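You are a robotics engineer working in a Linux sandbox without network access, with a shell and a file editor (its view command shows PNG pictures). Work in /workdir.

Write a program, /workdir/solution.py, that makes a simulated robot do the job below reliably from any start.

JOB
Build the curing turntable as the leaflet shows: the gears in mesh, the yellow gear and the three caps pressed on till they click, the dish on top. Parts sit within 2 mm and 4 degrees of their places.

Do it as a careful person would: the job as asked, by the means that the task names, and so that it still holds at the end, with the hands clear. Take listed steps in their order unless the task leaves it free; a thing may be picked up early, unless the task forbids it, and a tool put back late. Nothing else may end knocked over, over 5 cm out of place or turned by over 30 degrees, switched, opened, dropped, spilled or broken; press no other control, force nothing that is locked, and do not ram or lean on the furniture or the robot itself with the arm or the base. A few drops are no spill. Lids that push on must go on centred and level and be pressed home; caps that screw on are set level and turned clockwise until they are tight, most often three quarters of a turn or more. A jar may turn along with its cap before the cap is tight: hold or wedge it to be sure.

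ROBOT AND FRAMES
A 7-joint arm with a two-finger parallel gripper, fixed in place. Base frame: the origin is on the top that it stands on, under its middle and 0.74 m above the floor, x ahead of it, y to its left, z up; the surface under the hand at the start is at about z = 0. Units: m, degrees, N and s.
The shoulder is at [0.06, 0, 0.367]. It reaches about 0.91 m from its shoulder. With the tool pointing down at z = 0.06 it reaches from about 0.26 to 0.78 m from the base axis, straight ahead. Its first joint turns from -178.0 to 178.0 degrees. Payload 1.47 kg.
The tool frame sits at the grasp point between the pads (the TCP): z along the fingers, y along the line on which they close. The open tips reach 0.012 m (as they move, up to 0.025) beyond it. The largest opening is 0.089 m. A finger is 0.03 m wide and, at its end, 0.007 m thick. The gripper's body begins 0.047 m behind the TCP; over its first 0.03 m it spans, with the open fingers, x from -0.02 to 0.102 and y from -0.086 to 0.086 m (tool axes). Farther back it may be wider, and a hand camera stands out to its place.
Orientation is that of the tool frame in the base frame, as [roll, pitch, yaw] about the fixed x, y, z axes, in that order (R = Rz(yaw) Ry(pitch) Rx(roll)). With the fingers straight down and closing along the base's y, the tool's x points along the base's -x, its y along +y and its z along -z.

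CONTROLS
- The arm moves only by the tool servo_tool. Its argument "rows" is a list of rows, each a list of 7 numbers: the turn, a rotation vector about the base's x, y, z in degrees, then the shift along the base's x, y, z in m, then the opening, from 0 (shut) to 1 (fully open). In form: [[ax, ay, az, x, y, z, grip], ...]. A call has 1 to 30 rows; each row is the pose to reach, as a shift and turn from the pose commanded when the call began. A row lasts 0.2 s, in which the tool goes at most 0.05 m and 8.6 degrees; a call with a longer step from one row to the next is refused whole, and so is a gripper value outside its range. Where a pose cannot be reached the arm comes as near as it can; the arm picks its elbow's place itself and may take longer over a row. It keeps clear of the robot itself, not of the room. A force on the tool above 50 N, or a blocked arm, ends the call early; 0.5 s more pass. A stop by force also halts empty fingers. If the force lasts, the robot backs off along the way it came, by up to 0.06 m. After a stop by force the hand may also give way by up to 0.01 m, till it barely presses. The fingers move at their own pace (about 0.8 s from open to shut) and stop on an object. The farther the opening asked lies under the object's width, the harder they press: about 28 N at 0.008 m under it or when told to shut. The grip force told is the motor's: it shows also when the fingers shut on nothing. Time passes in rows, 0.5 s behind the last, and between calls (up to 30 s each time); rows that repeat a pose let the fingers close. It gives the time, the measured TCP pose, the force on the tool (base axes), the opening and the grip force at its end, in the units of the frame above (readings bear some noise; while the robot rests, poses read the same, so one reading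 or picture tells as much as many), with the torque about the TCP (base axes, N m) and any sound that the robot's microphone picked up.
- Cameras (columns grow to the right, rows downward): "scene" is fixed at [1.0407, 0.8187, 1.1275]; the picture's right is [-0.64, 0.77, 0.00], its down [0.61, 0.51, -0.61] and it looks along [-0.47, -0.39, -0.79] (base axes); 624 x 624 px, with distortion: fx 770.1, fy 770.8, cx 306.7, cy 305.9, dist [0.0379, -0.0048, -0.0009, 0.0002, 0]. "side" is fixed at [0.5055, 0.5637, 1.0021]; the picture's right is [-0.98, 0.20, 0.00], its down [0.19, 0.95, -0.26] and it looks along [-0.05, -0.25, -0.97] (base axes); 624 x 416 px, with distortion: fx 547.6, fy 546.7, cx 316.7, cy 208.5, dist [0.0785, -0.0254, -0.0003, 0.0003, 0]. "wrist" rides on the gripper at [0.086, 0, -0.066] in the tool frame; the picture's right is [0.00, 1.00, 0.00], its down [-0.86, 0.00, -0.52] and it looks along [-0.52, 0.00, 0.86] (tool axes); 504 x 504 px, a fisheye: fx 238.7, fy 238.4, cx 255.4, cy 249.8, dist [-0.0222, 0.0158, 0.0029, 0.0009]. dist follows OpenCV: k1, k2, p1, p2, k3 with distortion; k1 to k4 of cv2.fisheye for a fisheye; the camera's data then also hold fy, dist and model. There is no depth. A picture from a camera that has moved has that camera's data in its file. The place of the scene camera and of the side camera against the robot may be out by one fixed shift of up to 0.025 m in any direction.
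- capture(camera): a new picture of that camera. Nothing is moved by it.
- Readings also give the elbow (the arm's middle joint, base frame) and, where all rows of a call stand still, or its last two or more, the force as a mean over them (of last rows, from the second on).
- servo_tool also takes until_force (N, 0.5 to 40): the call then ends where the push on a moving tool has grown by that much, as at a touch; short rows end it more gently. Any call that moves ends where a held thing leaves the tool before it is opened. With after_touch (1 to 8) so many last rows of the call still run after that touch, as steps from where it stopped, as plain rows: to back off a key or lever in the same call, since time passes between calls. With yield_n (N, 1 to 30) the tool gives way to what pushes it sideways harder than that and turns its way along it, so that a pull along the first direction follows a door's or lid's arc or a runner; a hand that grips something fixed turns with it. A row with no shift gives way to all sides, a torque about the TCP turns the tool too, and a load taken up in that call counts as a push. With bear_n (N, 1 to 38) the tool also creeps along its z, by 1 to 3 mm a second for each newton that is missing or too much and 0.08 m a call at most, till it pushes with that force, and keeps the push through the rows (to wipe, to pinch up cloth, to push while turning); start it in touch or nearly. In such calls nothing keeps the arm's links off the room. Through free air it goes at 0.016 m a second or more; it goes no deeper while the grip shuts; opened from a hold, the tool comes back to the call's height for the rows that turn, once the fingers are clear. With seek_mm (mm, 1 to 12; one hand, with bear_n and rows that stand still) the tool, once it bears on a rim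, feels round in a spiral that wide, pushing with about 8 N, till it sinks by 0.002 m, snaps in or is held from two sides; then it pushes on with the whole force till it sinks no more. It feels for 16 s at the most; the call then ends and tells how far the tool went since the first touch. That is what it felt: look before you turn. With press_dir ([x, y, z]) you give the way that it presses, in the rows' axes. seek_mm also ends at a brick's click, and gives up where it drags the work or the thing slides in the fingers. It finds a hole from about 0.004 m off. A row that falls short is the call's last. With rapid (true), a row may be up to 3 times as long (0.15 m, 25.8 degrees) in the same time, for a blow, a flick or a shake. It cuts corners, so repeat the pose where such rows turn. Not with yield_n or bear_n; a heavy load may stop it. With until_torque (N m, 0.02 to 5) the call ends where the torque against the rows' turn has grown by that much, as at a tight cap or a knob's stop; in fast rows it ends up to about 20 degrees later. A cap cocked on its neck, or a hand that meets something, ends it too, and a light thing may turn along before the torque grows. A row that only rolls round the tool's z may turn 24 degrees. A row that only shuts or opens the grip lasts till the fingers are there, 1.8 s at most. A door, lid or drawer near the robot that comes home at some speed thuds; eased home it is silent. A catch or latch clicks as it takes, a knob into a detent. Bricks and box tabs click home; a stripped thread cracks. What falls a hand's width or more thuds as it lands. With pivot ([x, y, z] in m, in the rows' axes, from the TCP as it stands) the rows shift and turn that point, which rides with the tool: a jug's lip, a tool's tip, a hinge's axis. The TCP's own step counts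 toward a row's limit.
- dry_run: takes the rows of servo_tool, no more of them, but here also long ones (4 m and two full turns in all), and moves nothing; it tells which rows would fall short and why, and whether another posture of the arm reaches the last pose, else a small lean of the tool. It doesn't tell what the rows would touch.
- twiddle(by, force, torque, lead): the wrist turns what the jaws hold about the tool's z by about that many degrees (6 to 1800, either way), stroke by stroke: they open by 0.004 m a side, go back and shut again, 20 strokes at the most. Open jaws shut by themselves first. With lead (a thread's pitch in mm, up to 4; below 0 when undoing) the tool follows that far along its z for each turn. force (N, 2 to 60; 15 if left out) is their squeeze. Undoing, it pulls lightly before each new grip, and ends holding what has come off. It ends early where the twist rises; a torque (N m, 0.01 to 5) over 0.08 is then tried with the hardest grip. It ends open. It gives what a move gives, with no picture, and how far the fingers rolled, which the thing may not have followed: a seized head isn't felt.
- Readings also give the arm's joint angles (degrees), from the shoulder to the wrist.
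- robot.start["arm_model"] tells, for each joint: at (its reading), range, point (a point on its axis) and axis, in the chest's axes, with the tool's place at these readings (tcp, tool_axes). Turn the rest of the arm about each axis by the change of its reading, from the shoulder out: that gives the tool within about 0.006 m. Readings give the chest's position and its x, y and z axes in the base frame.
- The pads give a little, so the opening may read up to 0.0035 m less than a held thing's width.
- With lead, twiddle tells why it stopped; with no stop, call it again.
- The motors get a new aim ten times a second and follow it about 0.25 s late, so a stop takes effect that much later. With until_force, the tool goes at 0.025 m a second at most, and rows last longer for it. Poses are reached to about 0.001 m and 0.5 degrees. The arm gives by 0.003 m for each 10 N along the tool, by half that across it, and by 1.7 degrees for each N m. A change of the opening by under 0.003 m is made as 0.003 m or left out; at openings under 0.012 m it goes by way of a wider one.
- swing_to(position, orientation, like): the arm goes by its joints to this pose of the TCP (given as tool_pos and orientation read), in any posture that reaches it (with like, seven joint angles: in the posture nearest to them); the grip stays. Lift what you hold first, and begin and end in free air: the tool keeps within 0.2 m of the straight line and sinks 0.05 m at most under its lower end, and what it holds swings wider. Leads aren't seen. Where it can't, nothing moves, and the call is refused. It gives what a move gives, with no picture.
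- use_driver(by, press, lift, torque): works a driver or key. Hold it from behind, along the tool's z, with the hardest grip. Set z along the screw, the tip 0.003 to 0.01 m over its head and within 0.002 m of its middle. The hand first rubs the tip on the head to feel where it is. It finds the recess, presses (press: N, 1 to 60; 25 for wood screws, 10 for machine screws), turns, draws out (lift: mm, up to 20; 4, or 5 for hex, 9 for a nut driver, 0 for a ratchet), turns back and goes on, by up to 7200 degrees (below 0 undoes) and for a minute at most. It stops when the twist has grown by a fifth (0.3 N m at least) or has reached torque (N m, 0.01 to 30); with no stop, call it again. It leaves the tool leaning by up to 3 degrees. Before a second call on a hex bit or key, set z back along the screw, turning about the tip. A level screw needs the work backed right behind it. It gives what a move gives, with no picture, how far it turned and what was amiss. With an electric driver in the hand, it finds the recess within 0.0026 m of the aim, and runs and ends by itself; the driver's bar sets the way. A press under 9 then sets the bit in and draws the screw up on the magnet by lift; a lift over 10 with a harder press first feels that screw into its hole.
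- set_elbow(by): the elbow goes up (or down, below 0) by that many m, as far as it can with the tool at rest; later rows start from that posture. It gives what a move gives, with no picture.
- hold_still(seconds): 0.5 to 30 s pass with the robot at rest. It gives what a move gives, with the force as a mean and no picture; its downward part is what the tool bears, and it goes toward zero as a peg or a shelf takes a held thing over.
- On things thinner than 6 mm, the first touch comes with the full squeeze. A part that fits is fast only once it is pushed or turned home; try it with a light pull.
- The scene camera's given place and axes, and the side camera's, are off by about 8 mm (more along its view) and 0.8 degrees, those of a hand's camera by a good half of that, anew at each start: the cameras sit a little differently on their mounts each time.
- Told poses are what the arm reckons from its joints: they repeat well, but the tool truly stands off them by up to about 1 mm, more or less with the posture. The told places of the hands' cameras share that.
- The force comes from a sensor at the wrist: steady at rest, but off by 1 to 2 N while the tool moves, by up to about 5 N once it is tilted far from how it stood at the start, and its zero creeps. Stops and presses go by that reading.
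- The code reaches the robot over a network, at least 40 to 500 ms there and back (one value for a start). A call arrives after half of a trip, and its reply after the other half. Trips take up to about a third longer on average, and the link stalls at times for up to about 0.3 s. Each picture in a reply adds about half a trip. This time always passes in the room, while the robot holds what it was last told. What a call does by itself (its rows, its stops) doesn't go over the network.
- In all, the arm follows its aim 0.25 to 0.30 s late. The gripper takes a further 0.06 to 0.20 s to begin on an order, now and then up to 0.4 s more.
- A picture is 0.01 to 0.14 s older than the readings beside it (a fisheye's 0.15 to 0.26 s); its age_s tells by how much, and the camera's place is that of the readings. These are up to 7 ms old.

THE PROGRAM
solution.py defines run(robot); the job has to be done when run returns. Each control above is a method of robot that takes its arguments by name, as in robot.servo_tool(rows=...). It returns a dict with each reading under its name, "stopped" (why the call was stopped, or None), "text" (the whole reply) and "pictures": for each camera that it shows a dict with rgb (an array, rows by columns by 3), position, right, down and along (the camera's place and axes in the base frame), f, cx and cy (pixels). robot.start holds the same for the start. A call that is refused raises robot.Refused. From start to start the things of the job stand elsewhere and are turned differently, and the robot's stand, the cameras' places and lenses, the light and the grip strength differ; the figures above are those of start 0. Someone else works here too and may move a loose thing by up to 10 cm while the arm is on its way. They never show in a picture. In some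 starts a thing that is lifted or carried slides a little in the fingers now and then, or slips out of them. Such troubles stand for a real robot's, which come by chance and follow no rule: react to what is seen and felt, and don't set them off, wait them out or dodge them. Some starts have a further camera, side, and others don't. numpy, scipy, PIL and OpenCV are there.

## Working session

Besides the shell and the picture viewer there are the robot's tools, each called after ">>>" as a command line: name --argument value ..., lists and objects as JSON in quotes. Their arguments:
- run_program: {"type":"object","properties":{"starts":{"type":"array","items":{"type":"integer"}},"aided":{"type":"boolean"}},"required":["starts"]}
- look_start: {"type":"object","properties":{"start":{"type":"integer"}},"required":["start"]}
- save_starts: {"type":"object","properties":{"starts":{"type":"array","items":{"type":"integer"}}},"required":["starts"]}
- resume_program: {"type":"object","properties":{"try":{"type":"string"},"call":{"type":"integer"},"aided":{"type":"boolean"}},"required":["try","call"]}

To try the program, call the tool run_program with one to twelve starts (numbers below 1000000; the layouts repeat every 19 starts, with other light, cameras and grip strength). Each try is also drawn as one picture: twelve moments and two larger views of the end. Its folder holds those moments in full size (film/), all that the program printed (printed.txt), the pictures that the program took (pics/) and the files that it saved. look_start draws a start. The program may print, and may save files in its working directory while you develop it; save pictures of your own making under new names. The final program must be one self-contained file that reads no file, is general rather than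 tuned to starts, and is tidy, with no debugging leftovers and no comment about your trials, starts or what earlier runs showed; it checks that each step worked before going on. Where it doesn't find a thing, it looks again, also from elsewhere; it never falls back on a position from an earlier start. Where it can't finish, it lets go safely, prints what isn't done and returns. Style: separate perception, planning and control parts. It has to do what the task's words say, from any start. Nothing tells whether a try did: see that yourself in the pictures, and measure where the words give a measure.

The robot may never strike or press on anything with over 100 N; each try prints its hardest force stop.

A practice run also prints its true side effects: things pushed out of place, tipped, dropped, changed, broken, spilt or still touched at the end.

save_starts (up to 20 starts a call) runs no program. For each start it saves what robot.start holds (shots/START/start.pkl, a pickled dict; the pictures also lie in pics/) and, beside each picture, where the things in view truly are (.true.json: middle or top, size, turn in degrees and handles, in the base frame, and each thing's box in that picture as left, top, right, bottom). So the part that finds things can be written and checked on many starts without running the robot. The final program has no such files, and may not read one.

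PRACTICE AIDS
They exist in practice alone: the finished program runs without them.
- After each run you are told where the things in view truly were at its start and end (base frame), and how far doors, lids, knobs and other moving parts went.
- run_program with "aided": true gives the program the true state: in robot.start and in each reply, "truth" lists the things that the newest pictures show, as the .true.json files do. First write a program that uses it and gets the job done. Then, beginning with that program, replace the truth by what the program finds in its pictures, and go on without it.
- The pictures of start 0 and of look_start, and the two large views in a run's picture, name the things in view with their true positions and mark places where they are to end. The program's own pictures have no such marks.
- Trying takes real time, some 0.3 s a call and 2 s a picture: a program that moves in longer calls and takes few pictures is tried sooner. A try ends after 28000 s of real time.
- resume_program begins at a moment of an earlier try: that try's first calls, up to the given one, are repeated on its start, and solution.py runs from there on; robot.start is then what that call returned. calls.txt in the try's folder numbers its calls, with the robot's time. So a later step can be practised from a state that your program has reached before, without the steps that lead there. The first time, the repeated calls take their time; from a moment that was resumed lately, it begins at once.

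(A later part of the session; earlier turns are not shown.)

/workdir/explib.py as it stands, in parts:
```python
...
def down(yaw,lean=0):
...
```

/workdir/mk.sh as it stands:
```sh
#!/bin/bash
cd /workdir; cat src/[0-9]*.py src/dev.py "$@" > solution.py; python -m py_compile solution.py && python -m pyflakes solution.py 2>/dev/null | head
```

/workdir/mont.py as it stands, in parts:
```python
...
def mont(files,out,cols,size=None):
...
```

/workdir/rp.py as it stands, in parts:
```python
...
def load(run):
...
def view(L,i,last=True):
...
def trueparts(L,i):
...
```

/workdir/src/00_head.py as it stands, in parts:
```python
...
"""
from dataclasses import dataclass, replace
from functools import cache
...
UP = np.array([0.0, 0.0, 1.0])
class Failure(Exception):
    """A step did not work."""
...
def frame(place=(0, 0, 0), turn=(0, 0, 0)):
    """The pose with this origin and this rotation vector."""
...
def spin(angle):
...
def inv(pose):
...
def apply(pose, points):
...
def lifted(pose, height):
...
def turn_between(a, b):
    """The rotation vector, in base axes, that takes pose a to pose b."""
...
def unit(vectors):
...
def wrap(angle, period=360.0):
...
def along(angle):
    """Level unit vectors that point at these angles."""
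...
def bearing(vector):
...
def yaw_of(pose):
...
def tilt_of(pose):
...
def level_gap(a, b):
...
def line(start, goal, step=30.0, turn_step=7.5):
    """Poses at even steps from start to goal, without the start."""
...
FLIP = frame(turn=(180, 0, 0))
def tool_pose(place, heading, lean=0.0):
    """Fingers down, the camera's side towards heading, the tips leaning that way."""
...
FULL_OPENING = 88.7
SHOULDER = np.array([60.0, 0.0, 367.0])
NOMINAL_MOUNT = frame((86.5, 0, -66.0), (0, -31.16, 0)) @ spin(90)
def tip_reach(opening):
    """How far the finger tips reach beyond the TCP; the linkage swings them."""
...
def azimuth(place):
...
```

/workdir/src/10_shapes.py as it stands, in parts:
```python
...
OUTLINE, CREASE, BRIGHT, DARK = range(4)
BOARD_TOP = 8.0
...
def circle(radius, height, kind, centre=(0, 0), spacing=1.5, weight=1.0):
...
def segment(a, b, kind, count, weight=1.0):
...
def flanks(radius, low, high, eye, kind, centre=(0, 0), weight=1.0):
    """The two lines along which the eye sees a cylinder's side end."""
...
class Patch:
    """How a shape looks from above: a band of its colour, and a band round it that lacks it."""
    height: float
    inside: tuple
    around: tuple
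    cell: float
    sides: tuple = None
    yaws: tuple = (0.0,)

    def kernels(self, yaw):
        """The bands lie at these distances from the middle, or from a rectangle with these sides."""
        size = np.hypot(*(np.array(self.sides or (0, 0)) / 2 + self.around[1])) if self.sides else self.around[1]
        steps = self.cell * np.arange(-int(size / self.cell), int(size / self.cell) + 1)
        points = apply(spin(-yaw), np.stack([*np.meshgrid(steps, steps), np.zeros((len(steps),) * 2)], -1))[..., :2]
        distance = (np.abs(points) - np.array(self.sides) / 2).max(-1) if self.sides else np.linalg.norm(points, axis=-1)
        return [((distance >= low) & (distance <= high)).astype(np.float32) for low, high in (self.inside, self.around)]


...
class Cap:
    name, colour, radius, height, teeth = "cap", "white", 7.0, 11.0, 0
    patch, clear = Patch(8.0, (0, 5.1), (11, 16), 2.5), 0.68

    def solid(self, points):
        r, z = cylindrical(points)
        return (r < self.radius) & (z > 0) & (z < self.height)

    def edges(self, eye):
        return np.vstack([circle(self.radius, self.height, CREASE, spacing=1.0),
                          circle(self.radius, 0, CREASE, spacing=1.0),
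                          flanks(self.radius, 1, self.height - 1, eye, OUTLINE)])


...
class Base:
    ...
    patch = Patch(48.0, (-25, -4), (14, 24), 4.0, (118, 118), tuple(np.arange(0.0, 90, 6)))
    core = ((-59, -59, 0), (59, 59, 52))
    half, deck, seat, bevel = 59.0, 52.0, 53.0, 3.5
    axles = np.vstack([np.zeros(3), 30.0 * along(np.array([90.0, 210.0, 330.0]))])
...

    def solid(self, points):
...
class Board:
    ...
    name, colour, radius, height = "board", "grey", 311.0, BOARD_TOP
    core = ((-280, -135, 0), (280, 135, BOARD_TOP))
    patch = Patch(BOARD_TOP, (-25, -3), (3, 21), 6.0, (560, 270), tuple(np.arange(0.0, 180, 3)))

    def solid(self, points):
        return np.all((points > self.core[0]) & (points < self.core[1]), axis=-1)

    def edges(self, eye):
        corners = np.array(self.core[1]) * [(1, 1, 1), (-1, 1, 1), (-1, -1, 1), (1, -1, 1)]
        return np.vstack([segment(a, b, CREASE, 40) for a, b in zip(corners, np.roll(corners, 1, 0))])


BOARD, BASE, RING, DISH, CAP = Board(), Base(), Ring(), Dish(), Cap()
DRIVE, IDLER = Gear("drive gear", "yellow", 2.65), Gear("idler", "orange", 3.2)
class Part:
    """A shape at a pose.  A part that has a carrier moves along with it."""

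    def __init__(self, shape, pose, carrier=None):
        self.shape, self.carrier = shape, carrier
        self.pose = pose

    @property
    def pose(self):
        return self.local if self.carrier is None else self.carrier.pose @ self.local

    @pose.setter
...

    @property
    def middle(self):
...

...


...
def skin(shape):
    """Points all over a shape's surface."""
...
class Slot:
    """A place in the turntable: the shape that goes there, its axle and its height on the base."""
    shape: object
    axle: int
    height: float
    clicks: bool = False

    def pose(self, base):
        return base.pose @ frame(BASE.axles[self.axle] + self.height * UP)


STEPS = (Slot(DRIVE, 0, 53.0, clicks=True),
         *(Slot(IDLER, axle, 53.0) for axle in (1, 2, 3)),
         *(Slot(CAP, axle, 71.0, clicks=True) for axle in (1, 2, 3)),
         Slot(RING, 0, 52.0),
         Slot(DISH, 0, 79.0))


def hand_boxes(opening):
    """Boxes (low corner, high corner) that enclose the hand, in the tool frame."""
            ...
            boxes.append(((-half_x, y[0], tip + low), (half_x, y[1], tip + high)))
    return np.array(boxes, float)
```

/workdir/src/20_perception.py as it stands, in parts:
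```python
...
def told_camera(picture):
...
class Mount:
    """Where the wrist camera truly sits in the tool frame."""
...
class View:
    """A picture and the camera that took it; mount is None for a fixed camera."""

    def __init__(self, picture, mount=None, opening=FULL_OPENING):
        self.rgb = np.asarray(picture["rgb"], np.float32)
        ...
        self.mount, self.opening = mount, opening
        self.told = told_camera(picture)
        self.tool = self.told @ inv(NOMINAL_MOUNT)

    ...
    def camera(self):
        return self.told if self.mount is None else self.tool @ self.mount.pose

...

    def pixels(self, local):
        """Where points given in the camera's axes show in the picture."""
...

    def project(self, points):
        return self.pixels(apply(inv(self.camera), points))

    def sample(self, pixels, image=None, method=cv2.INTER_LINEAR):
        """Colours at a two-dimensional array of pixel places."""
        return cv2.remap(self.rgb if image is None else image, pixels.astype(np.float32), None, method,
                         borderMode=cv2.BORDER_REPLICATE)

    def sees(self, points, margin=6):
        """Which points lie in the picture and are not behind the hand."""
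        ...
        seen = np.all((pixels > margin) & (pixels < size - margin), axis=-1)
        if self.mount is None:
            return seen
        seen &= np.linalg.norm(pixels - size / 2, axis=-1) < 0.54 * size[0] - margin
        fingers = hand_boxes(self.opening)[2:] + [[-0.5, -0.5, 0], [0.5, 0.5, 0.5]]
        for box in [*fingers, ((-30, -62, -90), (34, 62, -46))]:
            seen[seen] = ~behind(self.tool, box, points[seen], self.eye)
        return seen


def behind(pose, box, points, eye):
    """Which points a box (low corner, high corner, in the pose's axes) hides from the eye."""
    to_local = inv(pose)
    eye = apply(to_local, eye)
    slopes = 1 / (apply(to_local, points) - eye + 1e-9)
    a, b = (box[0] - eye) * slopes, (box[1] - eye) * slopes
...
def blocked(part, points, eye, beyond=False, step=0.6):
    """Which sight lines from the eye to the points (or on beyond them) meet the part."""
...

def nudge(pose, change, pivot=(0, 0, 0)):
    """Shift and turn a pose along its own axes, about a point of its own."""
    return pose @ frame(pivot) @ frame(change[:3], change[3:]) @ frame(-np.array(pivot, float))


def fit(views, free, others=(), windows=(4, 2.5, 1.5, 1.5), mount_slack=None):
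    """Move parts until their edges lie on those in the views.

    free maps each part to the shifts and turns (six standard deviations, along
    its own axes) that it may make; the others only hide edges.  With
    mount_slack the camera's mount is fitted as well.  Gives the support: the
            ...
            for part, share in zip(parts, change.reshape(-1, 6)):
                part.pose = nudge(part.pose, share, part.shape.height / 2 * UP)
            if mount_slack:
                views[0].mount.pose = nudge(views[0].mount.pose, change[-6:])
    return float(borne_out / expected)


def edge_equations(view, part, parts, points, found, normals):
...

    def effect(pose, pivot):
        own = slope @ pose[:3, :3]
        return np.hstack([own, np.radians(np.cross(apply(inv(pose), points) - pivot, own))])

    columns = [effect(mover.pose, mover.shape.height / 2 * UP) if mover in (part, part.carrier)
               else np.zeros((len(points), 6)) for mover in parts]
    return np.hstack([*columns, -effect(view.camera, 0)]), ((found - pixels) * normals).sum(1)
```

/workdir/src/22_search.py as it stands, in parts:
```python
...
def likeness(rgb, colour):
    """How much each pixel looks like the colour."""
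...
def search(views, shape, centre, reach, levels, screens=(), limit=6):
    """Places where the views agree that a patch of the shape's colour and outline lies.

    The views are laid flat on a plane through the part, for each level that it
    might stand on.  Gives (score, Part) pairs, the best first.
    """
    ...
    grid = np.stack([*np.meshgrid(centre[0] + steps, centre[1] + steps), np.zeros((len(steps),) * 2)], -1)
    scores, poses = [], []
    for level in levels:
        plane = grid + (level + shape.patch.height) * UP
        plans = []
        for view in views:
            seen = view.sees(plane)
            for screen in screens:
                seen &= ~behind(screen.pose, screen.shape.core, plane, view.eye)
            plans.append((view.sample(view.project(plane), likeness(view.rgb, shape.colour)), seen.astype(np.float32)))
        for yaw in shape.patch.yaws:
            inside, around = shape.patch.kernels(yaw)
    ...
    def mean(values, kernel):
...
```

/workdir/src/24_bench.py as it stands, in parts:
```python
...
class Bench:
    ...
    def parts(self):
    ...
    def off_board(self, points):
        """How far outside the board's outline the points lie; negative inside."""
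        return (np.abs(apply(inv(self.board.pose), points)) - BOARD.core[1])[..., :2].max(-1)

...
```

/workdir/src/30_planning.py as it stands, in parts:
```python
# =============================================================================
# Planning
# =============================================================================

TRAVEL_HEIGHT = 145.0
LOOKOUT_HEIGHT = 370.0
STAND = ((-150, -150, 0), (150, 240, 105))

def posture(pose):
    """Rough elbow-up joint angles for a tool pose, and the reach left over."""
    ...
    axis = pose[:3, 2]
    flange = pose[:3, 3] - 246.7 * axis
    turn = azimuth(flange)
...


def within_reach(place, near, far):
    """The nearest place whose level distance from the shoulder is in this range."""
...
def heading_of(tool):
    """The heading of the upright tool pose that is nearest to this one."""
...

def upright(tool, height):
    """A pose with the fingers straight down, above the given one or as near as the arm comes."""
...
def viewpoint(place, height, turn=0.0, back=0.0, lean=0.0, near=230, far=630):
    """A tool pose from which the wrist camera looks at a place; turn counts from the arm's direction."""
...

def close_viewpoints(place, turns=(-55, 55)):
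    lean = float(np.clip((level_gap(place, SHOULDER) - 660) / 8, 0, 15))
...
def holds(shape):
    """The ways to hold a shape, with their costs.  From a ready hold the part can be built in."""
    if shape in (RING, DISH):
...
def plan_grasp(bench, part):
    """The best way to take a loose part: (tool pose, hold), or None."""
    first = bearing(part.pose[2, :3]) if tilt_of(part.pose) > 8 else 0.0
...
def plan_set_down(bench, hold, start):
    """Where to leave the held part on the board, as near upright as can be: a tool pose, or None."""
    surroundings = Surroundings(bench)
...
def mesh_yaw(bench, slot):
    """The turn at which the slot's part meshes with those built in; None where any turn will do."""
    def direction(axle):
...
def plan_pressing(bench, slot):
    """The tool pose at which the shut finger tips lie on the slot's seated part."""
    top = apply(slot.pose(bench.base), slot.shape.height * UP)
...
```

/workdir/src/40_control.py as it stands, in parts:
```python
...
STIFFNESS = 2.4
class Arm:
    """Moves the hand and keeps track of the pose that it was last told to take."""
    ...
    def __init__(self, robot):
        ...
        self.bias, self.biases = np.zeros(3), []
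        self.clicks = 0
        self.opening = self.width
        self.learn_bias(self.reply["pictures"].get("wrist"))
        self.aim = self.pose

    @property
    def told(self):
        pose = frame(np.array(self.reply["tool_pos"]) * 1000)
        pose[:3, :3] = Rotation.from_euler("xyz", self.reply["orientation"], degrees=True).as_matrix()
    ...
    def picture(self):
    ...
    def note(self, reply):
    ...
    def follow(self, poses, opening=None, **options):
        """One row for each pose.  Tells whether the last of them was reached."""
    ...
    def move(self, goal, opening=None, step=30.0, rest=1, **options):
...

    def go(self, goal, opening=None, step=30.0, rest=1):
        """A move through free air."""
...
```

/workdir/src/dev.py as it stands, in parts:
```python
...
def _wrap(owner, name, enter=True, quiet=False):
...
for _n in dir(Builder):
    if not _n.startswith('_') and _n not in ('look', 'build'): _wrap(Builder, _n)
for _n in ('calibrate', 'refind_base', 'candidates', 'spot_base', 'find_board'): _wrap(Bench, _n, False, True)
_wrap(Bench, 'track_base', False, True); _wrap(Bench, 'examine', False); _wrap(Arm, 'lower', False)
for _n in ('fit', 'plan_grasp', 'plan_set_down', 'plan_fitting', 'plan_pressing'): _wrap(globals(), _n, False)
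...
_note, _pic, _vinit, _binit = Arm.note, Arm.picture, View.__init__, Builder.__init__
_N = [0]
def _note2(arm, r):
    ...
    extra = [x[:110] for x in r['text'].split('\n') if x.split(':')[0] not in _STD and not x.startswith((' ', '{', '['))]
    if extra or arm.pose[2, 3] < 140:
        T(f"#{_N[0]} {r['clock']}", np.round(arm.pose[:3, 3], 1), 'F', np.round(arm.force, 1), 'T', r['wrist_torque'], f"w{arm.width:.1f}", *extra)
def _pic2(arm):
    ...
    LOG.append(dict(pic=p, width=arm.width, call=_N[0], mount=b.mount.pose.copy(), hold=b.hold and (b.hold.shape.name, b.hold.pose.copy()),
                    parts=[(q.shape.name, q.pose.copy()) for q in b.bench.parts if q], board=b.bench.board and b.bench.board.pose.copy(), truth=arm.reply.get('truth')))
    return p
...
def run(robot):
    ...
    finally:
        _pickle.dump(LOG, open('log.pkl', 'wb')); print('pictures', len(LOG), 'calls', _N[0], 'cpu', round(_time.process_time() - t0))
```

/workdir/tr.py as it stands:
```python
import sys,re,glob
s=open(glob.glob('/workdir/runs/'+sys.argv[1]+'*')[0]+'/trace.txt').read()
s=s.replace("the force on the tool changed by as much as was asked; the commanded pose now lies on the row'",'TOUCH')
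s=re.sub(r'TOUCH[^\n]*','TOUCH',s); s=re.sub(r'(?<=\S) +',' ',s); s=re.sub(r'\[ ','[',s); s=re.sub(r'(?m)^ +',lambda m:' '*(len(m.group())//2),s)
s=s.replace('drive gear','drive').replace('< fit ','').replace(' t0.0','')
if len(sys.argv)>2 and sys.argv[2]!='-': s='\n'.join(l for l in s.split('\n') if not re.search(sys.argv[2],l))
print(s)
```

```bash
cd /workdir; python tr.py 011_start3 - | awk '/install cap/{f=1} f' | grep -v 'stopped in row . *: the force' | grep -v 'track_base\|locate_base\|candidates ((0..., \(ring\|dish\)\|board\[' | cut -c1-190 | head -64
```

```text
> install cap@1
 > fetch cap
  > inspect cap[401.5 -477.1 5.5] y0.0
    < candidates ((0.92, cap[399.5 -476.6 5.5] y0.0))
    < best_fit (0.54, cap[400. -476. 3.7] y1.7)
    < best_fit (0.67, cap[400.2 -475.8 6.9] y-86.6 t90.0)
    < best_fit (0.49, cap[399.9 -476.2 9.1] y1.0 t21.7)
   < examine True
  > take cap[400.2 -475.8 6.9] y-86.6 t90.0
   ! take Failure('there is no room to take the cap')
  ! fetch Failure('there is no room to take the cap')
 > recover cap@1
  > survey 
   < candidates ((0.77, cap[336.5 -617. 13.5] y0.0), (0.72, cap[401.5 -477. 5.5] y0.0), (0.59, cap[149. -662. 13.5] y0.0), (0.39, cap[1.5 -749.5 13.5] y0.0))
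 > fetch cap
  > inspect cap[401.5 -477. 5.5] y0.0
    < candidates ((0.93, cap[399.5 -476.5 5.5] y0.0))
    < best_fit (0.50, cap[399.9 -475.9 4. ] y1.4)
    < best_fit (0.74, cap[400.3 -476. 6.6] y91.5 t90.0)
   < examine True
  > take cap[400.3 -476. 6.6] y91.5 t90.0
   < plan_grasp ([411.3 -475.7 28.6] h1 l0, hold[-16.5 0. 21.96] ax[1. -0. -0.] NOT READY)
   #348 574.2 [411.6 -475.7 53.7] F [0.4 0.4 -0.5] T [-0.08, 0.07, 0.0] w25.7
   (v66) cap[399.4 -475.4 7.1] y91.8 t89.6 0.74
   #350 577.5 [410.2 -475.6 29.4] F [0.3 0.5 -0.4] T [-0.07, 0.05, 0.0] w25.7
   #351 579.3 [410.3 -475.6 29.5] F [0.3 0.5 -0.4] T [-0.08, 0.05, 0.0] w13.6
   > measure_hold v67 (1, 1, 0.70, 1.50, 1.50, 3)
    (v67) cap[399.1 -475.8 6.9] y91.7 t89.0 0.73
   < measure_hold cap[399.1 -475.8 6.9] y91.7 t89.0
   #353 581.1 [409.8 -475.2 49.1] F [0.4 0.5 -0.7] T [-0.08, 0.06, -0.01] w13.6
  > set_down 
   < plan_set_down [326.6 -254.8 39.1] h-0 l53
   #357 593.7 [326.6 -254.9 52.5] F [-1. -0.3 1.9] T [0.02, 0.15, 0.03] w0.0 stopped in row 5: the held thing left the tool; the commanded pose is now the measured one
   ! set_down Failure('the arm was stopped on its way')
  ! fetch Failure('the arm was stopped on its way')
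 > recover cap@1
  #358 594.9 [326.5 -254.9 52.5] F [-1. -0.2 2. ] T [0.01, 0.15, 0.02] w0.0
  > survey 
   < candidates ((0.79, cap[336.3 -617.1 13.5] y0.0), (0.60, cap[148.8 -662.1 13.5] y0.0), (0.49, cap[301.3 -254.6 13.5] y0.0), (0.39, cap[1.3 -749.6 13.5] y0.0))
 > fetch cap
  > inspect cap[301.3 -254.6 13.5] y0.0
    < candidates ()
   < examine False
   ! inspect Failure('the cap is not where it was seen')
  ! fetch Failure('the cap is not where it was seen')
 > recover cap@1
  > survey 
   < candidates ((0.79, cap[336.3 -617.1 13.5] y0.0), (0.60, cap[148.8 -662.1 13.5] y0.0), (0.48, cap[303.8 -254.6 13.5] y0.0), (0.40, cap[1.3 -749.6 13.5] y0.0))
 > fetch cap
  > inspect cap[303.8 -254.6 13.5] y0.0
    < candidates ()
   < examine False
   ! inspect Failure('the cap is not where it was seen')
  ! fetch Failure('the cap is not where it was seen')
 > recover cap@1
  > survey 
   < candidates ((0.78, cap[336.3 -617.1 13.5] y0.0), (0.61, cap[148.8 -662.1 13.5] y0.0), (0.43, cap[301.3 -254.6 13.5] y0.0), (0.39, cap[-6.2 -754.6 5.5] y0.0))
 > fetch cap
  > inspect cap[301.3 -254.6 13.5] y0.0
    < candidates ()
   < examine False
   ! inspect Failure('the cap is not where it was seen')
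  ! fetch Failure('the cap is not where it was seen')
 > recover cap@1
```

```bash
cd /workdir; cat > a4.py <<'E'
from rp import *
L=load('011_start3'); o=[]
def crop(v,c,r=22,gam=.8):
    u=v.project(np.array([c],float))[0].astype(int); im=v.rgb[max(u[1]-r,0):u[1]+r,max(u[0]-r,0):u[0]+r,::-1]
    return cv2.resize((255*(im/255)**gam).astype(np.uint8),(336,336),interpolation=cv2.INTER_CUBIC)
for i in (56,57,64,65,66,67): o.append(crop(view(L,i),(400,-476,7),22 if i<66 else 36))
for i in (74,75): o.append(cv2.resize(view(L,i).rgb[...,::-1].astype(np.uint8),(336,336)))
for i in (74,75): o.append(crop(view(L,i),(303,-257,14),40))
print([t for t in trueparts(L,74) if 'cap' in t[0] or 'dish' in t[0]]); print([t for t in trueparts(L,64) if 'cap' in t[0] or 'dish' in t[0]])
mont(o,'m1.png',4,(336,336))
E
python a4.py
```

```text
[('white drip dish', array([ 207., -238.,   20.]), 91.0, 0), ('white axle cap', array([ 303., -257.,   14.]), -70.0, 180), ('white axle cap', array([ 336., -618.,   14.]), 91.0, 0), ('white axle cap', array([ 150., -664.,   14.]), -105.0, 0)]
[('white drip dish', array([ 207., -238.,   20.]), 91.0, 0), ('white axle cap', array([ 401., -477.,    7.]), -87.0, 90), ('white axle cap', array([ 336., -618.,   14.]), 91.0, 0), ('white axle cap', array([ 150., -664.,   14.]), -105.0, 0)]
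```

View /workdir/m1.png

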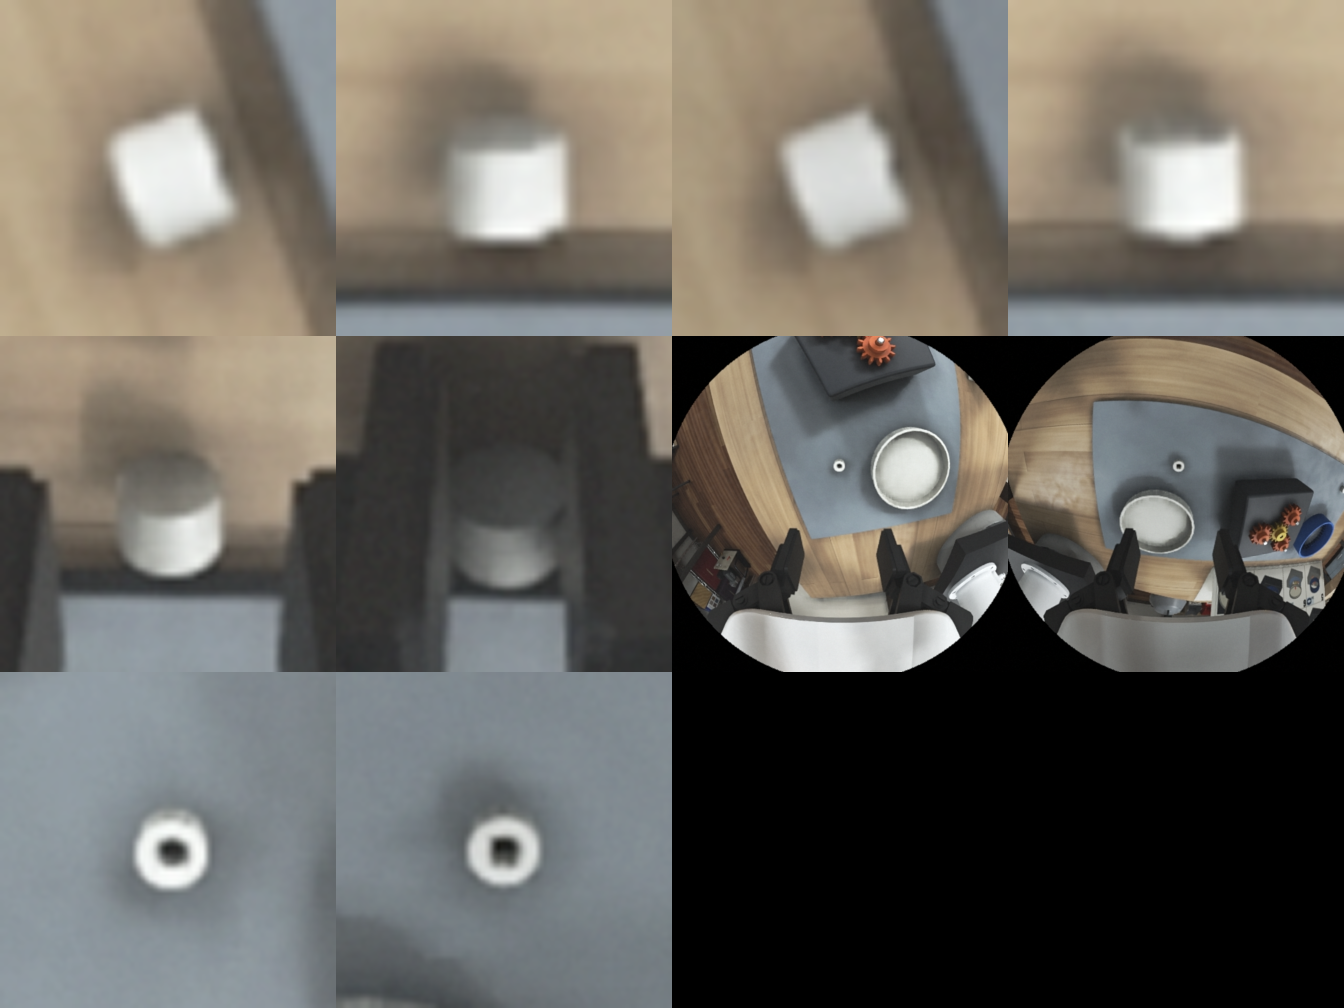

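```bash
cd /workdir; cat > a5.py <<'E'
from lib import *
for z in (30,60,145):
  print('z',z,' lean:',(-50,-25,0,10,20,30,40,50))
  for r in (275,330,400,480,560,640,700,740,780,810):
    print(r,' '.join('%4.0f/%3.0f/%3.0f'%(wrap(j[5]),wrap(j[1]),s) for j,s in (posture(tool_pose((r,0,z),0,l)) for l in (-50,-25,0,10,20,30,40,50))))
E
python a5.py | head -23; cat t5.py
```

```text
z 30  lean: (-50, -25, 0, 10, 20, 30, 40, 50)
275   60/ 37/274   28/ 21/386  -13/ 19/483  -37/ 28/504  -65/ 46/505  -91/ 66/485 -111/ 82/452 -125/ 94/411
330   67/ 42/222   35/ 25/333   -5/ 20/435  -26/ 25/463  -50/ 36/475  -74/ 52/468  -95/ 68/445 -112/ 81/410
400   77/ 49/154   43/ 32/265    3/ 24/370  -15/ 26/402  -35/ 32/423  -57/ 43/428  -78/ 56/417  -95/ 68/391
480   90/ 61/ 76   52/ 41/186   13/ 30/293   -5/ 30/328  -23/ 34/354  -43/ 40/367  -62/ 50/366  -79/ 60/350
560  114/ 87/ -2   63/ 52/107   22/ 38/215    5/ 37/252  -12/ 38/281  -30/ 42/299  -48/ 49/304  -65/ 57/296
640  115/ 86/-81   79/ 69/ 28   33/ 48/137   15/ 45/174   -2/ 45/205  -19/ 47/226  -36/ 52/236  -52/ 58/233
700  116/ 85/-140   93/ 83/-31   42/ 58/ 78   24/ 53/116    6/ 52/147  -11/ 53/170  -27/ 56/182  -43/ 61/182
740  117/ 85/-180   93/ 83/-71   51/ 67/ 38   31/ 60/ 76   13/ 57/109   -5/ 57/132  -21/ 60/146  -37/ 65/147
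780  117/ 84/-220   94/ 82/-111   66/ 84/ -1   39/ 69/ 37   20/ 64/ 70    2/ 62/ 94  -15/ 64/109  -30/ 68/112
810  118/ 84/-249   94/ 82/-141   67/ 84/-31   50/ 80/  8   26/ 70/ 40    7/ 68/ 65   -9/ 69/ 81  -25/ 72/ 85
z 60  lean: (-50, -25, 0, 10, 20, 30, 40, 50)
275   64/ 31/282   35/ 13/393   -3/  6/497  -26/ 13/525  -56/ 32/532  -88/ 57/515 -111/ 76/482 -127/ 90/441
330   71/ 37/229   40/ 19/339    2/ 10/446  -17/ 14/478  -42/ 24/496  -68/ 41/495  -93/ 60/474 -112/ 75/440
400   79/ 45/160   47/ 26/270    9/ 17/378   -9/ 17/414  -29/ 23/439  -52/ 33/449  -74/ 47/441  -94/ 61/418
480   92/ 57/ 82   55/ 36/191   17/ 25/300   -0/ 24/337  -18/ 26/366  -38/ 33/383  -58/ 42/386  -76/ 53/373
560  115/ 82/  2   66/ 48/111   26/ 34/221    9/ 32/259   -9/ 32/290  -27/ 36/311  -45/ 42/320  -62/ 51/315
640  118/ 83/-77   81/ 65/ 31   36/ 44/141   18/ 41/180    1/ 40/213  -16/ 42/237  -34/ 46/249  -50/ 53/249
700  119/ 83/-136   95/ 81/-28   45/ 54/ 82   27/ 49/121    9/ 47/154   -8/ 48/179  -25/ 51/194  -41/ 56/197
740  119/ 83/-176   96/ 80/-68   53/ 63/ 42   33/ 56/ 81   15/ 53/115   -3/ 52/141  -19/ 55/157  -35/ 59/161
780  119/ 82/-216   96/ 80/-108   68/ 80/  2   41/ 65/ 42   22/ 59/ 76    4/ 58/102  -13/ 59/119  -29/ 63/124
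810  120/ 82/-246   96/ 80/-138   69/ 81/-28   50/ 75/ 12   28/ 66/ 46    9/ 63/ 73   -8/ 64/ 90  -24/ 67/ 97
z 145  lean: (-50, -25, 0, 10, 20, 30, 40, 50)
from lib import *
from t3 import calib
L=pickle.load(open(f'runs/006_start3/log.pkl','rb')); m,base=calib(L)
V=[View(e['pic'],m,88.7) for e in L if e['tag'] in('lookout','over')]
B=Bench(); B.base=base; print(B.find_board(V,base.middle)); B.track_board(V); print(desc(B.board)); print(B.find_loose(V))
A=list(B.loose)
for p in A: p.pose[2,3]=8
c=A[-3].middle
for p in A+[Part(sh,pose) for sh,pose in ((CAP,frame((330,-750,0))),(CAP,frame(c+[0,0,1.5],(90,0,0))@frame(-5.5*UP)),(CAP,frame(c,(180,0,0))@frame(-5.5*UP)),(IDLER,frame(c+[0,0,3.5],(180,0,0))@frame(-9*UP)))]:
    if p not in A: B.loose=A[:-3]+A[-2:]+[p]
    t0=time.time(); r=plan_grasp(B,p); print(desc(p),r and (r[0][:3,3],round(wrap(heading_of(r[0])-azimuth(p.middle))),round(180-tilt_of(r[0])),r[1].pose[:3,2:].T.ravel(),r[1].ready),round(time.time()-t0,1))
    if r and (p not in A or p.shape is RING):
        B.loose=[q for q in B.loose if q is not p]
        t0=time.time(); g=plan_set_down(B,r[1],p.middle); print('    ',g is not None and (g[:3,3],round(wrap(heading_of(g)-azimuth(g[:3,3]))),round(180-tilt_of(g)),(g@r[1].pose)[:3,2:].T.ravel()),round(time.time()-t0,1)); B.loose=list(A)
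```

```bash
cd /workdir; grep -l 'leant' runs/*/trace.txt; cp -r src src_v1; python - <<'E'
import re
def sub(f,a,b):
    s=open(f).read(); assert s.count(a)==1,(f,a,s.count(a)); open(f,'w').write(s.replace(a,b))
f='src/10_shapes.py'
sub(f,'''    """A shape at a pose.  A part that has a carrier moves along with it."""

    def __init__(self, shape, pose, carrier=None):
        self.shape, self.carrier = shape, carrier
        self.pose = pose
''','''    """A shape at a pose.  A part that has a carrier moves along with it.

    Fitting shifts and turns it in its pivot frame: at its middle, unless another is given.
    """

    def __init__(self, shape, pose, carrier=None, pivot=None):
        self.shape, self.carrier = shape, carrier
        self.pose = pose
        self.pivot = frame(shape.height / 2 * UP) if pivot is None else inv(pose) @ pivot
''')
sub(f,'''    core = ((-59, -59, 0), (59, 59, 52))
''','')
sub(f,'''    core = ((-280, -135, 0), (280, 135, BOARD_TOP))
''','''    half = np.array([280.0, 135.0])
    corners = np.column_stack([half * [(1, 1), (-1, 1), (-1, -1), (1, -1)], np.full(4, BOARD_TOP)])
''')
sub(f,'''        return np.all((points > self.core[0]) & (points < self.core[1]), axis=-1)

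    def edges(self, eye):
        corners = np.array(self.core[1]) * [(1, 1, 1), (-1, 1, 1), (-1, -1, 1), (1, -1, 1)]
        return np.vstack([segment(a, b, CREASE, 40) for a, b in zip(corners, np.roll(corners, 1, 0))])
''','''        return np.all(np.abs(points[..., :2]) < self.half, axis=-1) & (points[..., 2] > 0) & (points[..., 2] < self.height)

    def edges(self, eye):
        return np.vstack([segment(a, b, CREASE, 40) for a, b in zip(self.corners, np.roll(self.corners, 1, 0))])
''')
f='src/20_perception.py'
sub(f,'''def nudge(pose, change, pivot=(0, 0, 0)):
    """Shift and turn a pose along its own axes, about a point of its own."""
    return pose @ frame(pivot) @ frame(change[:3], change[3:]) @ frame(-np.array(pivot, float))


''','')
sub(f,'''    free maps each part to the shifts and turns (six standard deviations, along
    its own axes) that it may make; the others only hide edges.  With''','''    free maps each part to the shifts and turns (six standard deviations, in its
    pivot frame) that it may make; the others only hide edges.  With''')
sub(f,'''part.pose = nudge(part.pose, share, part.shape.height / 2 * UP)''','''part.pose = part.pose @ part.pivot @ frame(share[:3], share[3:]) @ inv(part.pivot)''')
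sub(f,'''views[0].mount.pose = nudge(views[0].mount.pose, change[-6:])''','''views[0].mount.pose = views[0].mount.pose @ frame(change[-6:-3], change[-3:])''')
sub(f,'''    def effect(pose, pivot):
        own = slope @ pose[:3, :3]
        return np.hstack([own, np.radians(np.cross(apply(inv(pose), points) - pivot, own))])

    columns = [effect(mover.pose, mover.shape.height / 2 * UP) if mover in (part, part.carrier)
               else np.zeros((len(points), 6)) for mover in parts]
    return np.hstack([*columns, -effect(view.camera, 0)]), ((found - pixels) * normals).sum(1)''','''    def effect(pivot):
        own = slope @ pivot[:3, :3]
        return np.hstack([own, np.radians(np.cross(apply(inv(pivot), points), own))])

    columns = [effect(mover.pose @ mover.pivot) if mover in (part, part.carrier) else np.zeros((len(points), 6))
               for mover in parts]
    return np.hstack([*columns, -effect(view.camera)]), ((found - pixels) * normals).sum(1)''')
# wrist camera only
sub(f,'''    """A picture and the camera that took it; mount is None for a fixed camera."""

    def __init__(self, picture, mount=None, opening=FULL_OPENING):''','''    """A picture of the wrist camera, with the tool's pose and the fingers' opening at the time."""

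    def __init__(self, picture, mount, opening):''')
sub(f,'''        self.told = told_camera(picture)
        self.tool = self.told @ inv(NOMINAL_MOUNT)''','''        self.tool = told_camera(picture) @ inv(NOMINAL_MOUNT)''')
sub(f,'''return self.told if self.mount is None else self.tool @ self.mount.pose''','''return self.tool @ self.mount.pose''')
s=open(f).read()
a=s.index('    def pixels(self, local):'); b=s.index('    def sample(')
s=s[:a]+'''    def project(self, points):
        """Where the points show in the fisheye picture."""
        x, y, z = np.moveaxis(apply(inv(self.camera), points), -1, 0)
        r = np.hypot(x, y) + 1e-9
        angle = np.arctan2(r, z)
        gain = angle * np.polyval([*self.lens["dist"][3::-1], 1], angle ** 2) / r
        return np.stack([self.lens["cx"] + self.lens["f"] * gain * x, self.lens["cy"] + self.lens["fy"] * gain * y], -1)

'''+s[b:]
open(f,'w').write(s)
sub(f,'''        if self.mount is None:
            return seen
''','')
sub(f,'''        return seen


def behind''','''        return seen

    def depths(self, parts):
        """For each pixel, how far the nearest of these parts is; they are taken a little too large."""
        depths = np.full(self.rgb.shape[:2], 1e4, np.float32)
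        for part in parts:
            points = part.points
            columns, rows = np.clip(self.project(points).round().astype(int), 0, np.array(depths.shape[::-1]) - 1).T
            np.minimum.at(depths, (rows, columns), np.linalg.norm(points - self.eye, axis=1))
        return cv2.erode(depths, cv2.getStructuringElement(cv2.MORPH_ELLIPSE, (5, 5)))


def behind''')
f='src/22_search.py'
sub(f,'''    scores, poses = [], []
''','''    depths = [view.depths(screens) for view in views]
    scores, poses = [], []
''')
sub(f,'''        for view in views:
            seen = view.sees(plane)
            for screen in screens:
                seen &= ~behind(screen.pose, screen.shape.core, plane, view.eye)
            plans.append((view.sample(view.project(plane), likeness(view.rgb, shape.colour)), seen.astype(np.float32)))
''','''        for view, depth in zip(views, depths):
            pixels = view.project(plane)
            seen = view.sees(plane) & (np.linalg.norm(plane - view.eye, axis=-1) < view.sample(pixels, depth, cv2.INTER_NEAREST))
            plan = view.sample(pixels, likeness(view.rgb, shape.colour))
            plans.append((ndimage.grey_closing(plan, shape.patch.hole), seen.astype(np.float32)))
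''')
sub(f,'''might stand on.  Gives''','''might stand on; what the screens hide is left out.  Gives''')
f='src/10_shapes.py'
sub(f,'''    """How a shape looks from above: a band of its colour, and a band round it that lacks it."""''','''    """How a shape looks from above: a band of its colour, and a band round it that lacks it.

    Flaws narrower than `hole` cells, such as a bore, are overlooked.
    """''')
sub(f,'''    yaws: tuple = (0.0,)
''','''    yaws: tuple = (0.0,)
    hole: int = 1
''')
sub(f,'''Patch(8.0, (0, 5.1), (11, 16), 2.5), 0.68''','''Patch(8.0, (0, 5.1), (11, 16), 2.5, hole=3), 0.68''')
sub('src/24_bench.py','''(np.abs(apply(inv(self.board.pose), points)) - BOARD.core[1])[..., :2].max(-1)''','''(np.abs(apply(inv(self.board.pose), points)[..., :2]) - BOARD.half).max(-1)''')
E
cat > a6.py <<'E'
from rp import *
# cap model scan: in-hand (grasp-time) and close-ups
import __main__
S=[]
for r in ['009_start12','011_start1/','011_start4','011_start10','011_start11','011_start18']:
    L=pickle.load(open('/workdir/runs/'+r.rstrip('/')+'/log.pkl','rb'))
    for i,e in enumerate(L):
        if e['hold'] and e['hold'][0]=='cap' and not L[i-1]['hold'] and abs(e['hold'][1][2,2])>.99:
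            P,h=parts(L,i); S.append((view(L,i),view(L,i+1),[view(L,i-3),view(L,i-2)],view(L,i-1),h.pose,[p for p in P if level_gap(p.middle,h.middle)>10]))
print(len(S))
for R,top,bot in [(7,11,0),(6.85,11,0),(6.7,11,0),(6.85,10.6,0),(6.7,10.6,0),(6.85,10.6,.4),(6.85,11,.4),(6.7,10.6,.4),(6.85,10.2,0),(6.55,10.6,0)]:
    Cap.edges=lambda self,eye: np.vstack([circle(R,top,CREASE,spacing=1.0),circle(R,bot,CREASE,spacing=1.0),flanks(R,1,10,eye,OUTLINE)]); Cap.radius=R
    o=[]
    for g,hv,cl,pre,pose,P in S:
        p=Part(CAP,pose); a=fit([g],{p:[1.5,1.5,.05,.3,.3,3]},P); H=inv(g.tool)@p.pose
        q=Part(CAP,hv.tool@H,pivot=hv.tool@frame(22*UP)); b=fit([hv],{q:[.1,.4,2,.5,1,3]},P); dz=(inv(hv.tool)@q.pose)[2,3]-H[2,3]
        c=Part(CAP,pose); cs=fit(cl,{c:[2,2,0,0,0,3]},P); d=Part(CAP,c.pose); ds=fit([pre],{d:[2,2,0,0,0,3]},P)
        f=Part(CAP,p.pose); fs=fit([g],{f:[3,3,3,.3,.3,3]},P)
        o.append((a,b,cs,ds,fs,dz,apply(inv(g.tool),p.middle)[0]-apply(inv(g.tool),d.middle)[0],apply(inv(g.tool),p.middle)[1],f.middle[2]-p.middle[2]))
    print(R,top,bot,np.mean(o,0),np.std(o,0)[5:])
E
python a6.py
```

```text
runs/011_start11/trace.txt
runs/012_start11/trace.txt
17
7 11 0 [ 0.53  0.58  0.71  0.76  0.61  0.31 -0.51  0.12 -2.54] [0.62 0.34 0.25 0.52]
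6.85 11 0 [ 0.56  0.64  0.65  0.79  0.6   0.17 -0.38  0.12 -1.67] [0.58 0.3  0.17 0.54]
6.7 11 0 [ 0.57  0.65  0.57  0.73  0.57  0.06 -0.3   0.09 -0.73] [0.56 0.29 0.15 0.81]
6.85 10.6 0 [ 0.63  0.67  0.68  0.81  0.64 -0.   -0.34  0.13 -0.72] [0.54 0.23 0.15 0.57]
6.7 10.6 0 [ 0.61  0.66  0.59  0.74  0.62 -0.11 -0.29  0.12  0.12] [0.53 0.23 0.12 0.71]
6.85 10.6 0.4 [ 0.66  0.68  0.68  0.82  0.66 -0.08 -0.26  0.14  0.03] [0.52 0.23 0.14 0.56]
6.85 11 0.4 [ 0.61  0.67  0.65  0.81  0.64  0.04 -0.28  0.13 -0.99] [0.54 0.24 0.15 0.56]
6.7 10.6 0.4 [ 0.63  0.67  0.59  0.74  0.65 -0.21 -0.24  0.11  0.87] [0.51 0.2  0.12 0.67]
6.85 10.2 0 [ 0.63  0.61  0.7   0.78  0.64 -0.11 -0.4   0.13 -0.37] [0.57 0.23 0.14 0.44]
6.55 10.6 0 [ 0.58  0.62  0.49  0.6   0.6  -0.21 -0.3   0.1   1.  ] [0.52 0.24 0.18 0.85]
```

```bash
cd /workdir; python - <<'E'
def sub(f,a,b):
    s=open(f).read(); assert s.count(a)==1,(f,a,s.count(a)); open(f,'w').write(s.replace(a,b))
f='src/10_shapes.py'
sub(f,'''"cap", "white", 7.0, 11.0, 0
''','''"cap", "white", 6.9, 11.0, 0
    bore, bevel = 2.9, 0.4
''')
sub(f,'''circle(self.radius, self.height, CREASE, spacing=1.0),
                          circle(self.radius, 0, CREASE, spacing=1.0),''','''circle(self.radius, self.height - self.bevel, CREASE, spacing=1.0),
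                          circle(self.radius, self.bevel, CREASE, spacing=1.0),''')
sub(f,'''    """A place in the turntable: the shape that goes there, its axle and its height on the base."""
    shape: object
    axle: int
    height: float
''','''    """A place in the turntable: the shape that goes there, its axle and its height on the base.

    A part that stops less than `leeway` above that height has found its way in.
    """
    shape: object
    axle: int
    height: float
    leeway: float
''')
sub(f,'''STEPS = (Slot(DRIVE, 0, 53.0, clicks=True),
         *(Slot(IDLER, axle, 53.0) for axle in (1, 2, 3)),
         *(Slot(CAP, axle, 71.0, clicks=True) for axle in (1, 2, 3)),
         Slot(RING, 0, 52.0),
         Slot(DISH, 0, 79.0))
''','''STEPS = (Slot(DRIVE, 0, 53.0, 5.0, clicks=True),
         *(Slot(IDLER, axle, 53.0, 4.0) for axle in (1, 2, 3)),
         *(Slot(CAP, axle, 71.0, 3.2, clicks=True) for axle in (1, 2, 3)),
         Slot(RING, 0, 52.0, 4.5),
         Slot(DISH, 0, 79.0, 3.2))


@dataclass
class Hold:
    """A part between the fingers: its pose in the tool frame, and the fingers' opening on it and off it.

    From a ready hold the part can be built in; an inverted part was taken upside down.
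    """
    shape: object
    pose: np.ndarray
    width: float
    opening: float
    ready: bool = True
    inverted: bool = False

    def pivot(self, tool):
        """The frame between the finger tips."""
        return tool @ frame((tip_reach(self.width) - 3) * UP)
''')
sub(f,'''    return np.array(boxes, float)
''','''    return np.array(boxes, float)


def hand_points(opening, spacing):
    """Points all through the lower part of the hand, in the tool frame."""
    return np.vstack([list(product(*(np.linspace(low, high, int((high - low) / spacing) + 2) for low, high in box.T)))
                      for box in np.maximum(hand_boxes(opening), -150)])
''')
E
cat > src/24_bench.py <<'E'


# =============================================================================
# Perception: what lies where
# =============================================================================

WIDE = (14, 10, 7, 5, 4, 3, 2, 1.5, 1.5)
MEDIUM = (6, 4, 3, 2, 1.5, 1.5)
LEAST_SCORE = 0.35
DECK_TOP = BOARD_TOP + BASE.deck


def phases(shape):
    """Turns to start from, one of which brings the teeth near to their true places."""
    return np.array([0, 120, -120]) / shape.teeth if shape.teeth else [0.0]


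def stances(shape):
    """The ways in which a loose part may lie, the likeliest first: lists of (turn, slack, handicap)."""
    flat, loose = [4, 4, 4, 0, 0, 10], [4, 4, 4, 15, 15, 10]
    if shape is CAP:
        leans = [(0, 360, flat, 0.0), (90, 30, [4, 4, 4, 0, 15, 0], 0.0), (40, 60, loose, 0.1)]
    elif isinstance(shape, Gear):
        leans = [(0, 360, loose, 0.0), (24, 60, loose, 0.0), (180, 360, loose, 0.03),
                 (139, 45, loose, 0.03), (90, 30, loose, 0.03), (50, 45, loose, 0.03)]
    else:
        leans = [(0, 360, loose, 0.0), (14, 60, loose, 0.0), (30, 45, loose, 0.0), (48, 45, loose, 0.03)]
    for tilt, spacing, slack, handicap in leans:
        yield [(spin(way) @ frame(turn=(tilt, 0, 0)), slack, handicap) for way in range(0, 360, spacing)]


def best_fit(views, shape, trials, others=(), pivot=None, windows=MEDIUM):
    """Fit a part from several starts, given as (pose, slack, handicap).  Gives the best: support, part."""
    results = []
    for pose, slack, handicap in trials:
        part = Part(shape, pose, pivot=pivot)
        results.append((fit(views, {part: slack}, others, windows) - handicap, part))
    return max(results, key=lambda result: result[0])


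def phased(shape, pose, slack, handicap=0.0):
    """Starts for best_fit with the teeth in all their phases."""
    return [(pose @ spin(phase), slack, handicap + 0.02 * bool(phase)) for phase in phases(shape)]


def find_in_hand(view, hold, others):
    """The held part as the view shows it, also if it has slid or turned in the fingers: support, part.

    One view hardly tells a small part's distance, so it is taken to slide along the fingers rather than across.
    """
    shape, pivot = hold.shape, hold.pivot(view.tool)
    firm = [2, 1, 3, 2, 3, 3] if shape in (RING, DISH) else [0.1, 0.4, 2, 0.5, 1, 3]
    loose = [2, 1, 3, 2, 6, 4]
    support, part = best_fit([view], shape, phased(shape, view.tool @ hold.pose, firm), others, pivot)
    slides = [(pivot @ frame(drop * UP, (0, tilt, 0)) @ inv(pivot) @ part.pose, loose, 0.0)
              for drop, tilt in product((0, 5), range(-30, 31, 12))]
    slid = best_fit([view], shape, slides, others, pivot, WIDE[2:])[1]
    better, slid = best_fit([view], shape, phased(shape, slid.pose, loose, 0.08), others, pivot)
    return (better, slid) if better > support else (support, part)


def bore_up(views, cap, others):
    """Whether the cap's open end is its fitted top; None if the views show neither end."""
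    votes = []
    for view, (height, side) in product(views, ((CAP.height, 1), (0.0, -1))):
        middle = apply(cap.pose, height * UP)
        if side * cap.pose[:3, 2] @ unit(view.eye - middle) > 0.45:
            rings = [radius * along(np.arange(0.0, 360, 30)) + height * UP for radius in (1.0, (CAP.bore + CAP.radius) / 2)]
            points = apply(cap.pose, np.array(rings))
            if view.sees(points).all() and not any(blocked(other, middle[None], view.eye)[0] for other in others):
                centre, rim = np.median(view.sample(view.project(points)).mean(-1), axis=1)
                votes.append((centre < 0.78 * rim) == (side > 0))
    return bool(np.mean(votes) > 0.5) if votes else None


class Bench:
    """The board, the base, the parts built into it and the parts still loose."""

    def __init__(self):
        self.board = self.base = None
        self.built = {}
        self.loose = []
        self.ruled_out = []

    @property
    def parts(self):
        return [self.base, *self.built.values(), *self.loose]

    @property
    def top(self):
        return max(part.points[:, 2].max() for part in self.parts)

    def besides(self, part):
        return [other for other in self.parts if other is not part]

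    def off_board(self, points):
        """How far outside the board's outline the points lie; negative inside."""
        return (np.abs(apply(inv(self.board.pose), points)[..., :2]) - BOARD.half).max(-1)

    def off_base(self, points):
        return np.abs(apply(inv(self.base.pose), points)[..., :2]).max(-1) - BASE.half

    def ground(self, points):
        return np.where(self.off_board(points) < 0, BOARD_TOP, 0.0)

    def strays(self):
        """The loose parts that lie on the base or lean on it, the highest first."""
        parts = [part for part in self.loose if self.off_base(part.points).min() < 3
                 and part.middle[2] > BOARD_TOP + part.shape.height / 2 + 10]
        return sorted(parts, key=lambda part: -part.middle[2])

    # ---- The board and the base ----

    def find_board(self, views, centre):
        found = search(views, BOARD, centre, 550, [0.0])
        if found and found[0][0] > LEAST_SCORE:
            self.board = found[0][1]
        return self.board is not None

    def track_board(self, views):
        fit(views, {self.board: [8, 8, 0, 0, 0, 2]}, [self.base], (10, 7, 5, 3, 2, 2))

    def spot_base(self, views):
        """Rough places for the base on the board, the likeliest first."""
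        found = search(views, BASE, self.board.middle, 330, [BOARD_TOP])
        return [part for _, part in found if self.off_board(part.middle) < 0]

    def calibrate(self, views, centre):
        """Find the base and the camera's mount together, from close views all round the base."""
        mount, results = views[0].mount, []
        for _, rough in search(views, BASE, centre, 200, [BOARD_TOP], limit=1):
            for quarter in range(4):
                mount.pose = NOMINAL_MOUNT.copy()
                base = Part(BASE, rough.pose @ spin(90 * quarter))
                fit(views, {base: [10, 10, 0, 0, 0, 10]}, (), (22, 18, 14, 14, 10, 10, 7, 7), [5, 5, 5, 0, 0, 0])
                support = fit(views, {base: [3, 3, 0, 0, 0, 3]}, (), WIDE[2:], [4, 4, 4, 0.6, 0.6, 0.6])
                results.append((support, base, mount.pose))
        support, base, pose = max(results, key=lambda result: result[0], default=(0, None, None))
        mount.pose = pose if support > 0.62 else NOMINAL_MOUNT.copy()
        self.base = base if support > 0.62 else None
        return self.base is not None

    def track_base(self, views, others=(), starts=()):
        """Bring the base and what is built into it up to date, also trying it at these further poses.

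        Tells whether it was seen well; if not, all stays as it was.
        """
        known = {part: part.local for part in (self.base, *self.built.values())}
        free = {part: [0.1, 0.1, 0.1, 0.1, 0.1, 4] for slot, part in self.built.items() if slot.shape not in (RING, DISH)}
        hiding = [*self.parts, *others]
        best = (0.5, known)
        for start in (None, *starts):
            if start is not None:
                self.base.pose = start
                fit(views, {self.base: [10, 10, 0, 0, 0, 10]}, hiding, (18, 14, 10, 7))
            support = fit(views, {self.base: [3, 3, 0, 0, 0, 3], **free}, hiding, MEDIUM)
            best = max(best, (support, {part: part.local for part in known}), key=lambda result: result[0])
            for part, local in known.items():
                part.local = local
        for part, local in best[1].items():
            part.local = local
        return best[1] is not known

    def refind_base(self, views, others=()):
        """Look for the base all over the board, after it has been moved."""
        starts = [rough.pose @ spin(90 * quarter) for rough in self.spot_base(views)[:2] for quarter in range(4)]
        return self.track_base(views, others, starts)

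    def confirm(self, views, slot):
        """Check that a built part sits in its slot, and strike it off otherwise.  Tells whether it does."""
        part, seat = self.built[slot], slot.pose(self.base)
        slack = [3, 3, 4, 4, 4, 3] if slot.shape in (RING, DISH) else [0.3, 0.3, 4, 0.5, 0.5, 3]
        start = seat @ spin(yaw_of(part.local))
        support, seen = best_fit(views, slot.shape, phased(slot.shape, start, slack), self.besides(part))
        offset = apply(inv(seat), seen.pose[:3, 3])
        if (support < 0.7 * slot.shape.clear or abs(offset[2]) > slot.leeway or np.hypot(*offset[:2]) > 2.5
                or tilt_of(seen.pose) > 2.5):
            del self.built[slot]
            return False
        part.pose = frame(seat[:3, 3], yaw_of(seen.pose) * UP)
        return True

    # ---- Loose parts ----

    def find_loose(self, views):
        """Find all parts that are not built in yet.  Tells whether none is missing."""
        self.loose, complete = [], True
        for shape in (RING, DISH, DRIVE, IDLER, CAP):
            wanted = sum(slot.shape is shape and slot not in self.built for slot in STEPS)
            for part in self.candidates(views, shape)[:wanted] if wanted else ():
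                if shape in (RING, DISH):
                    fit(views, {part: [5, 5, 0, 0, 0, 0]}, self.parts, (4, 3, 2))
                self.loose.append(part)
                wanted -= 1
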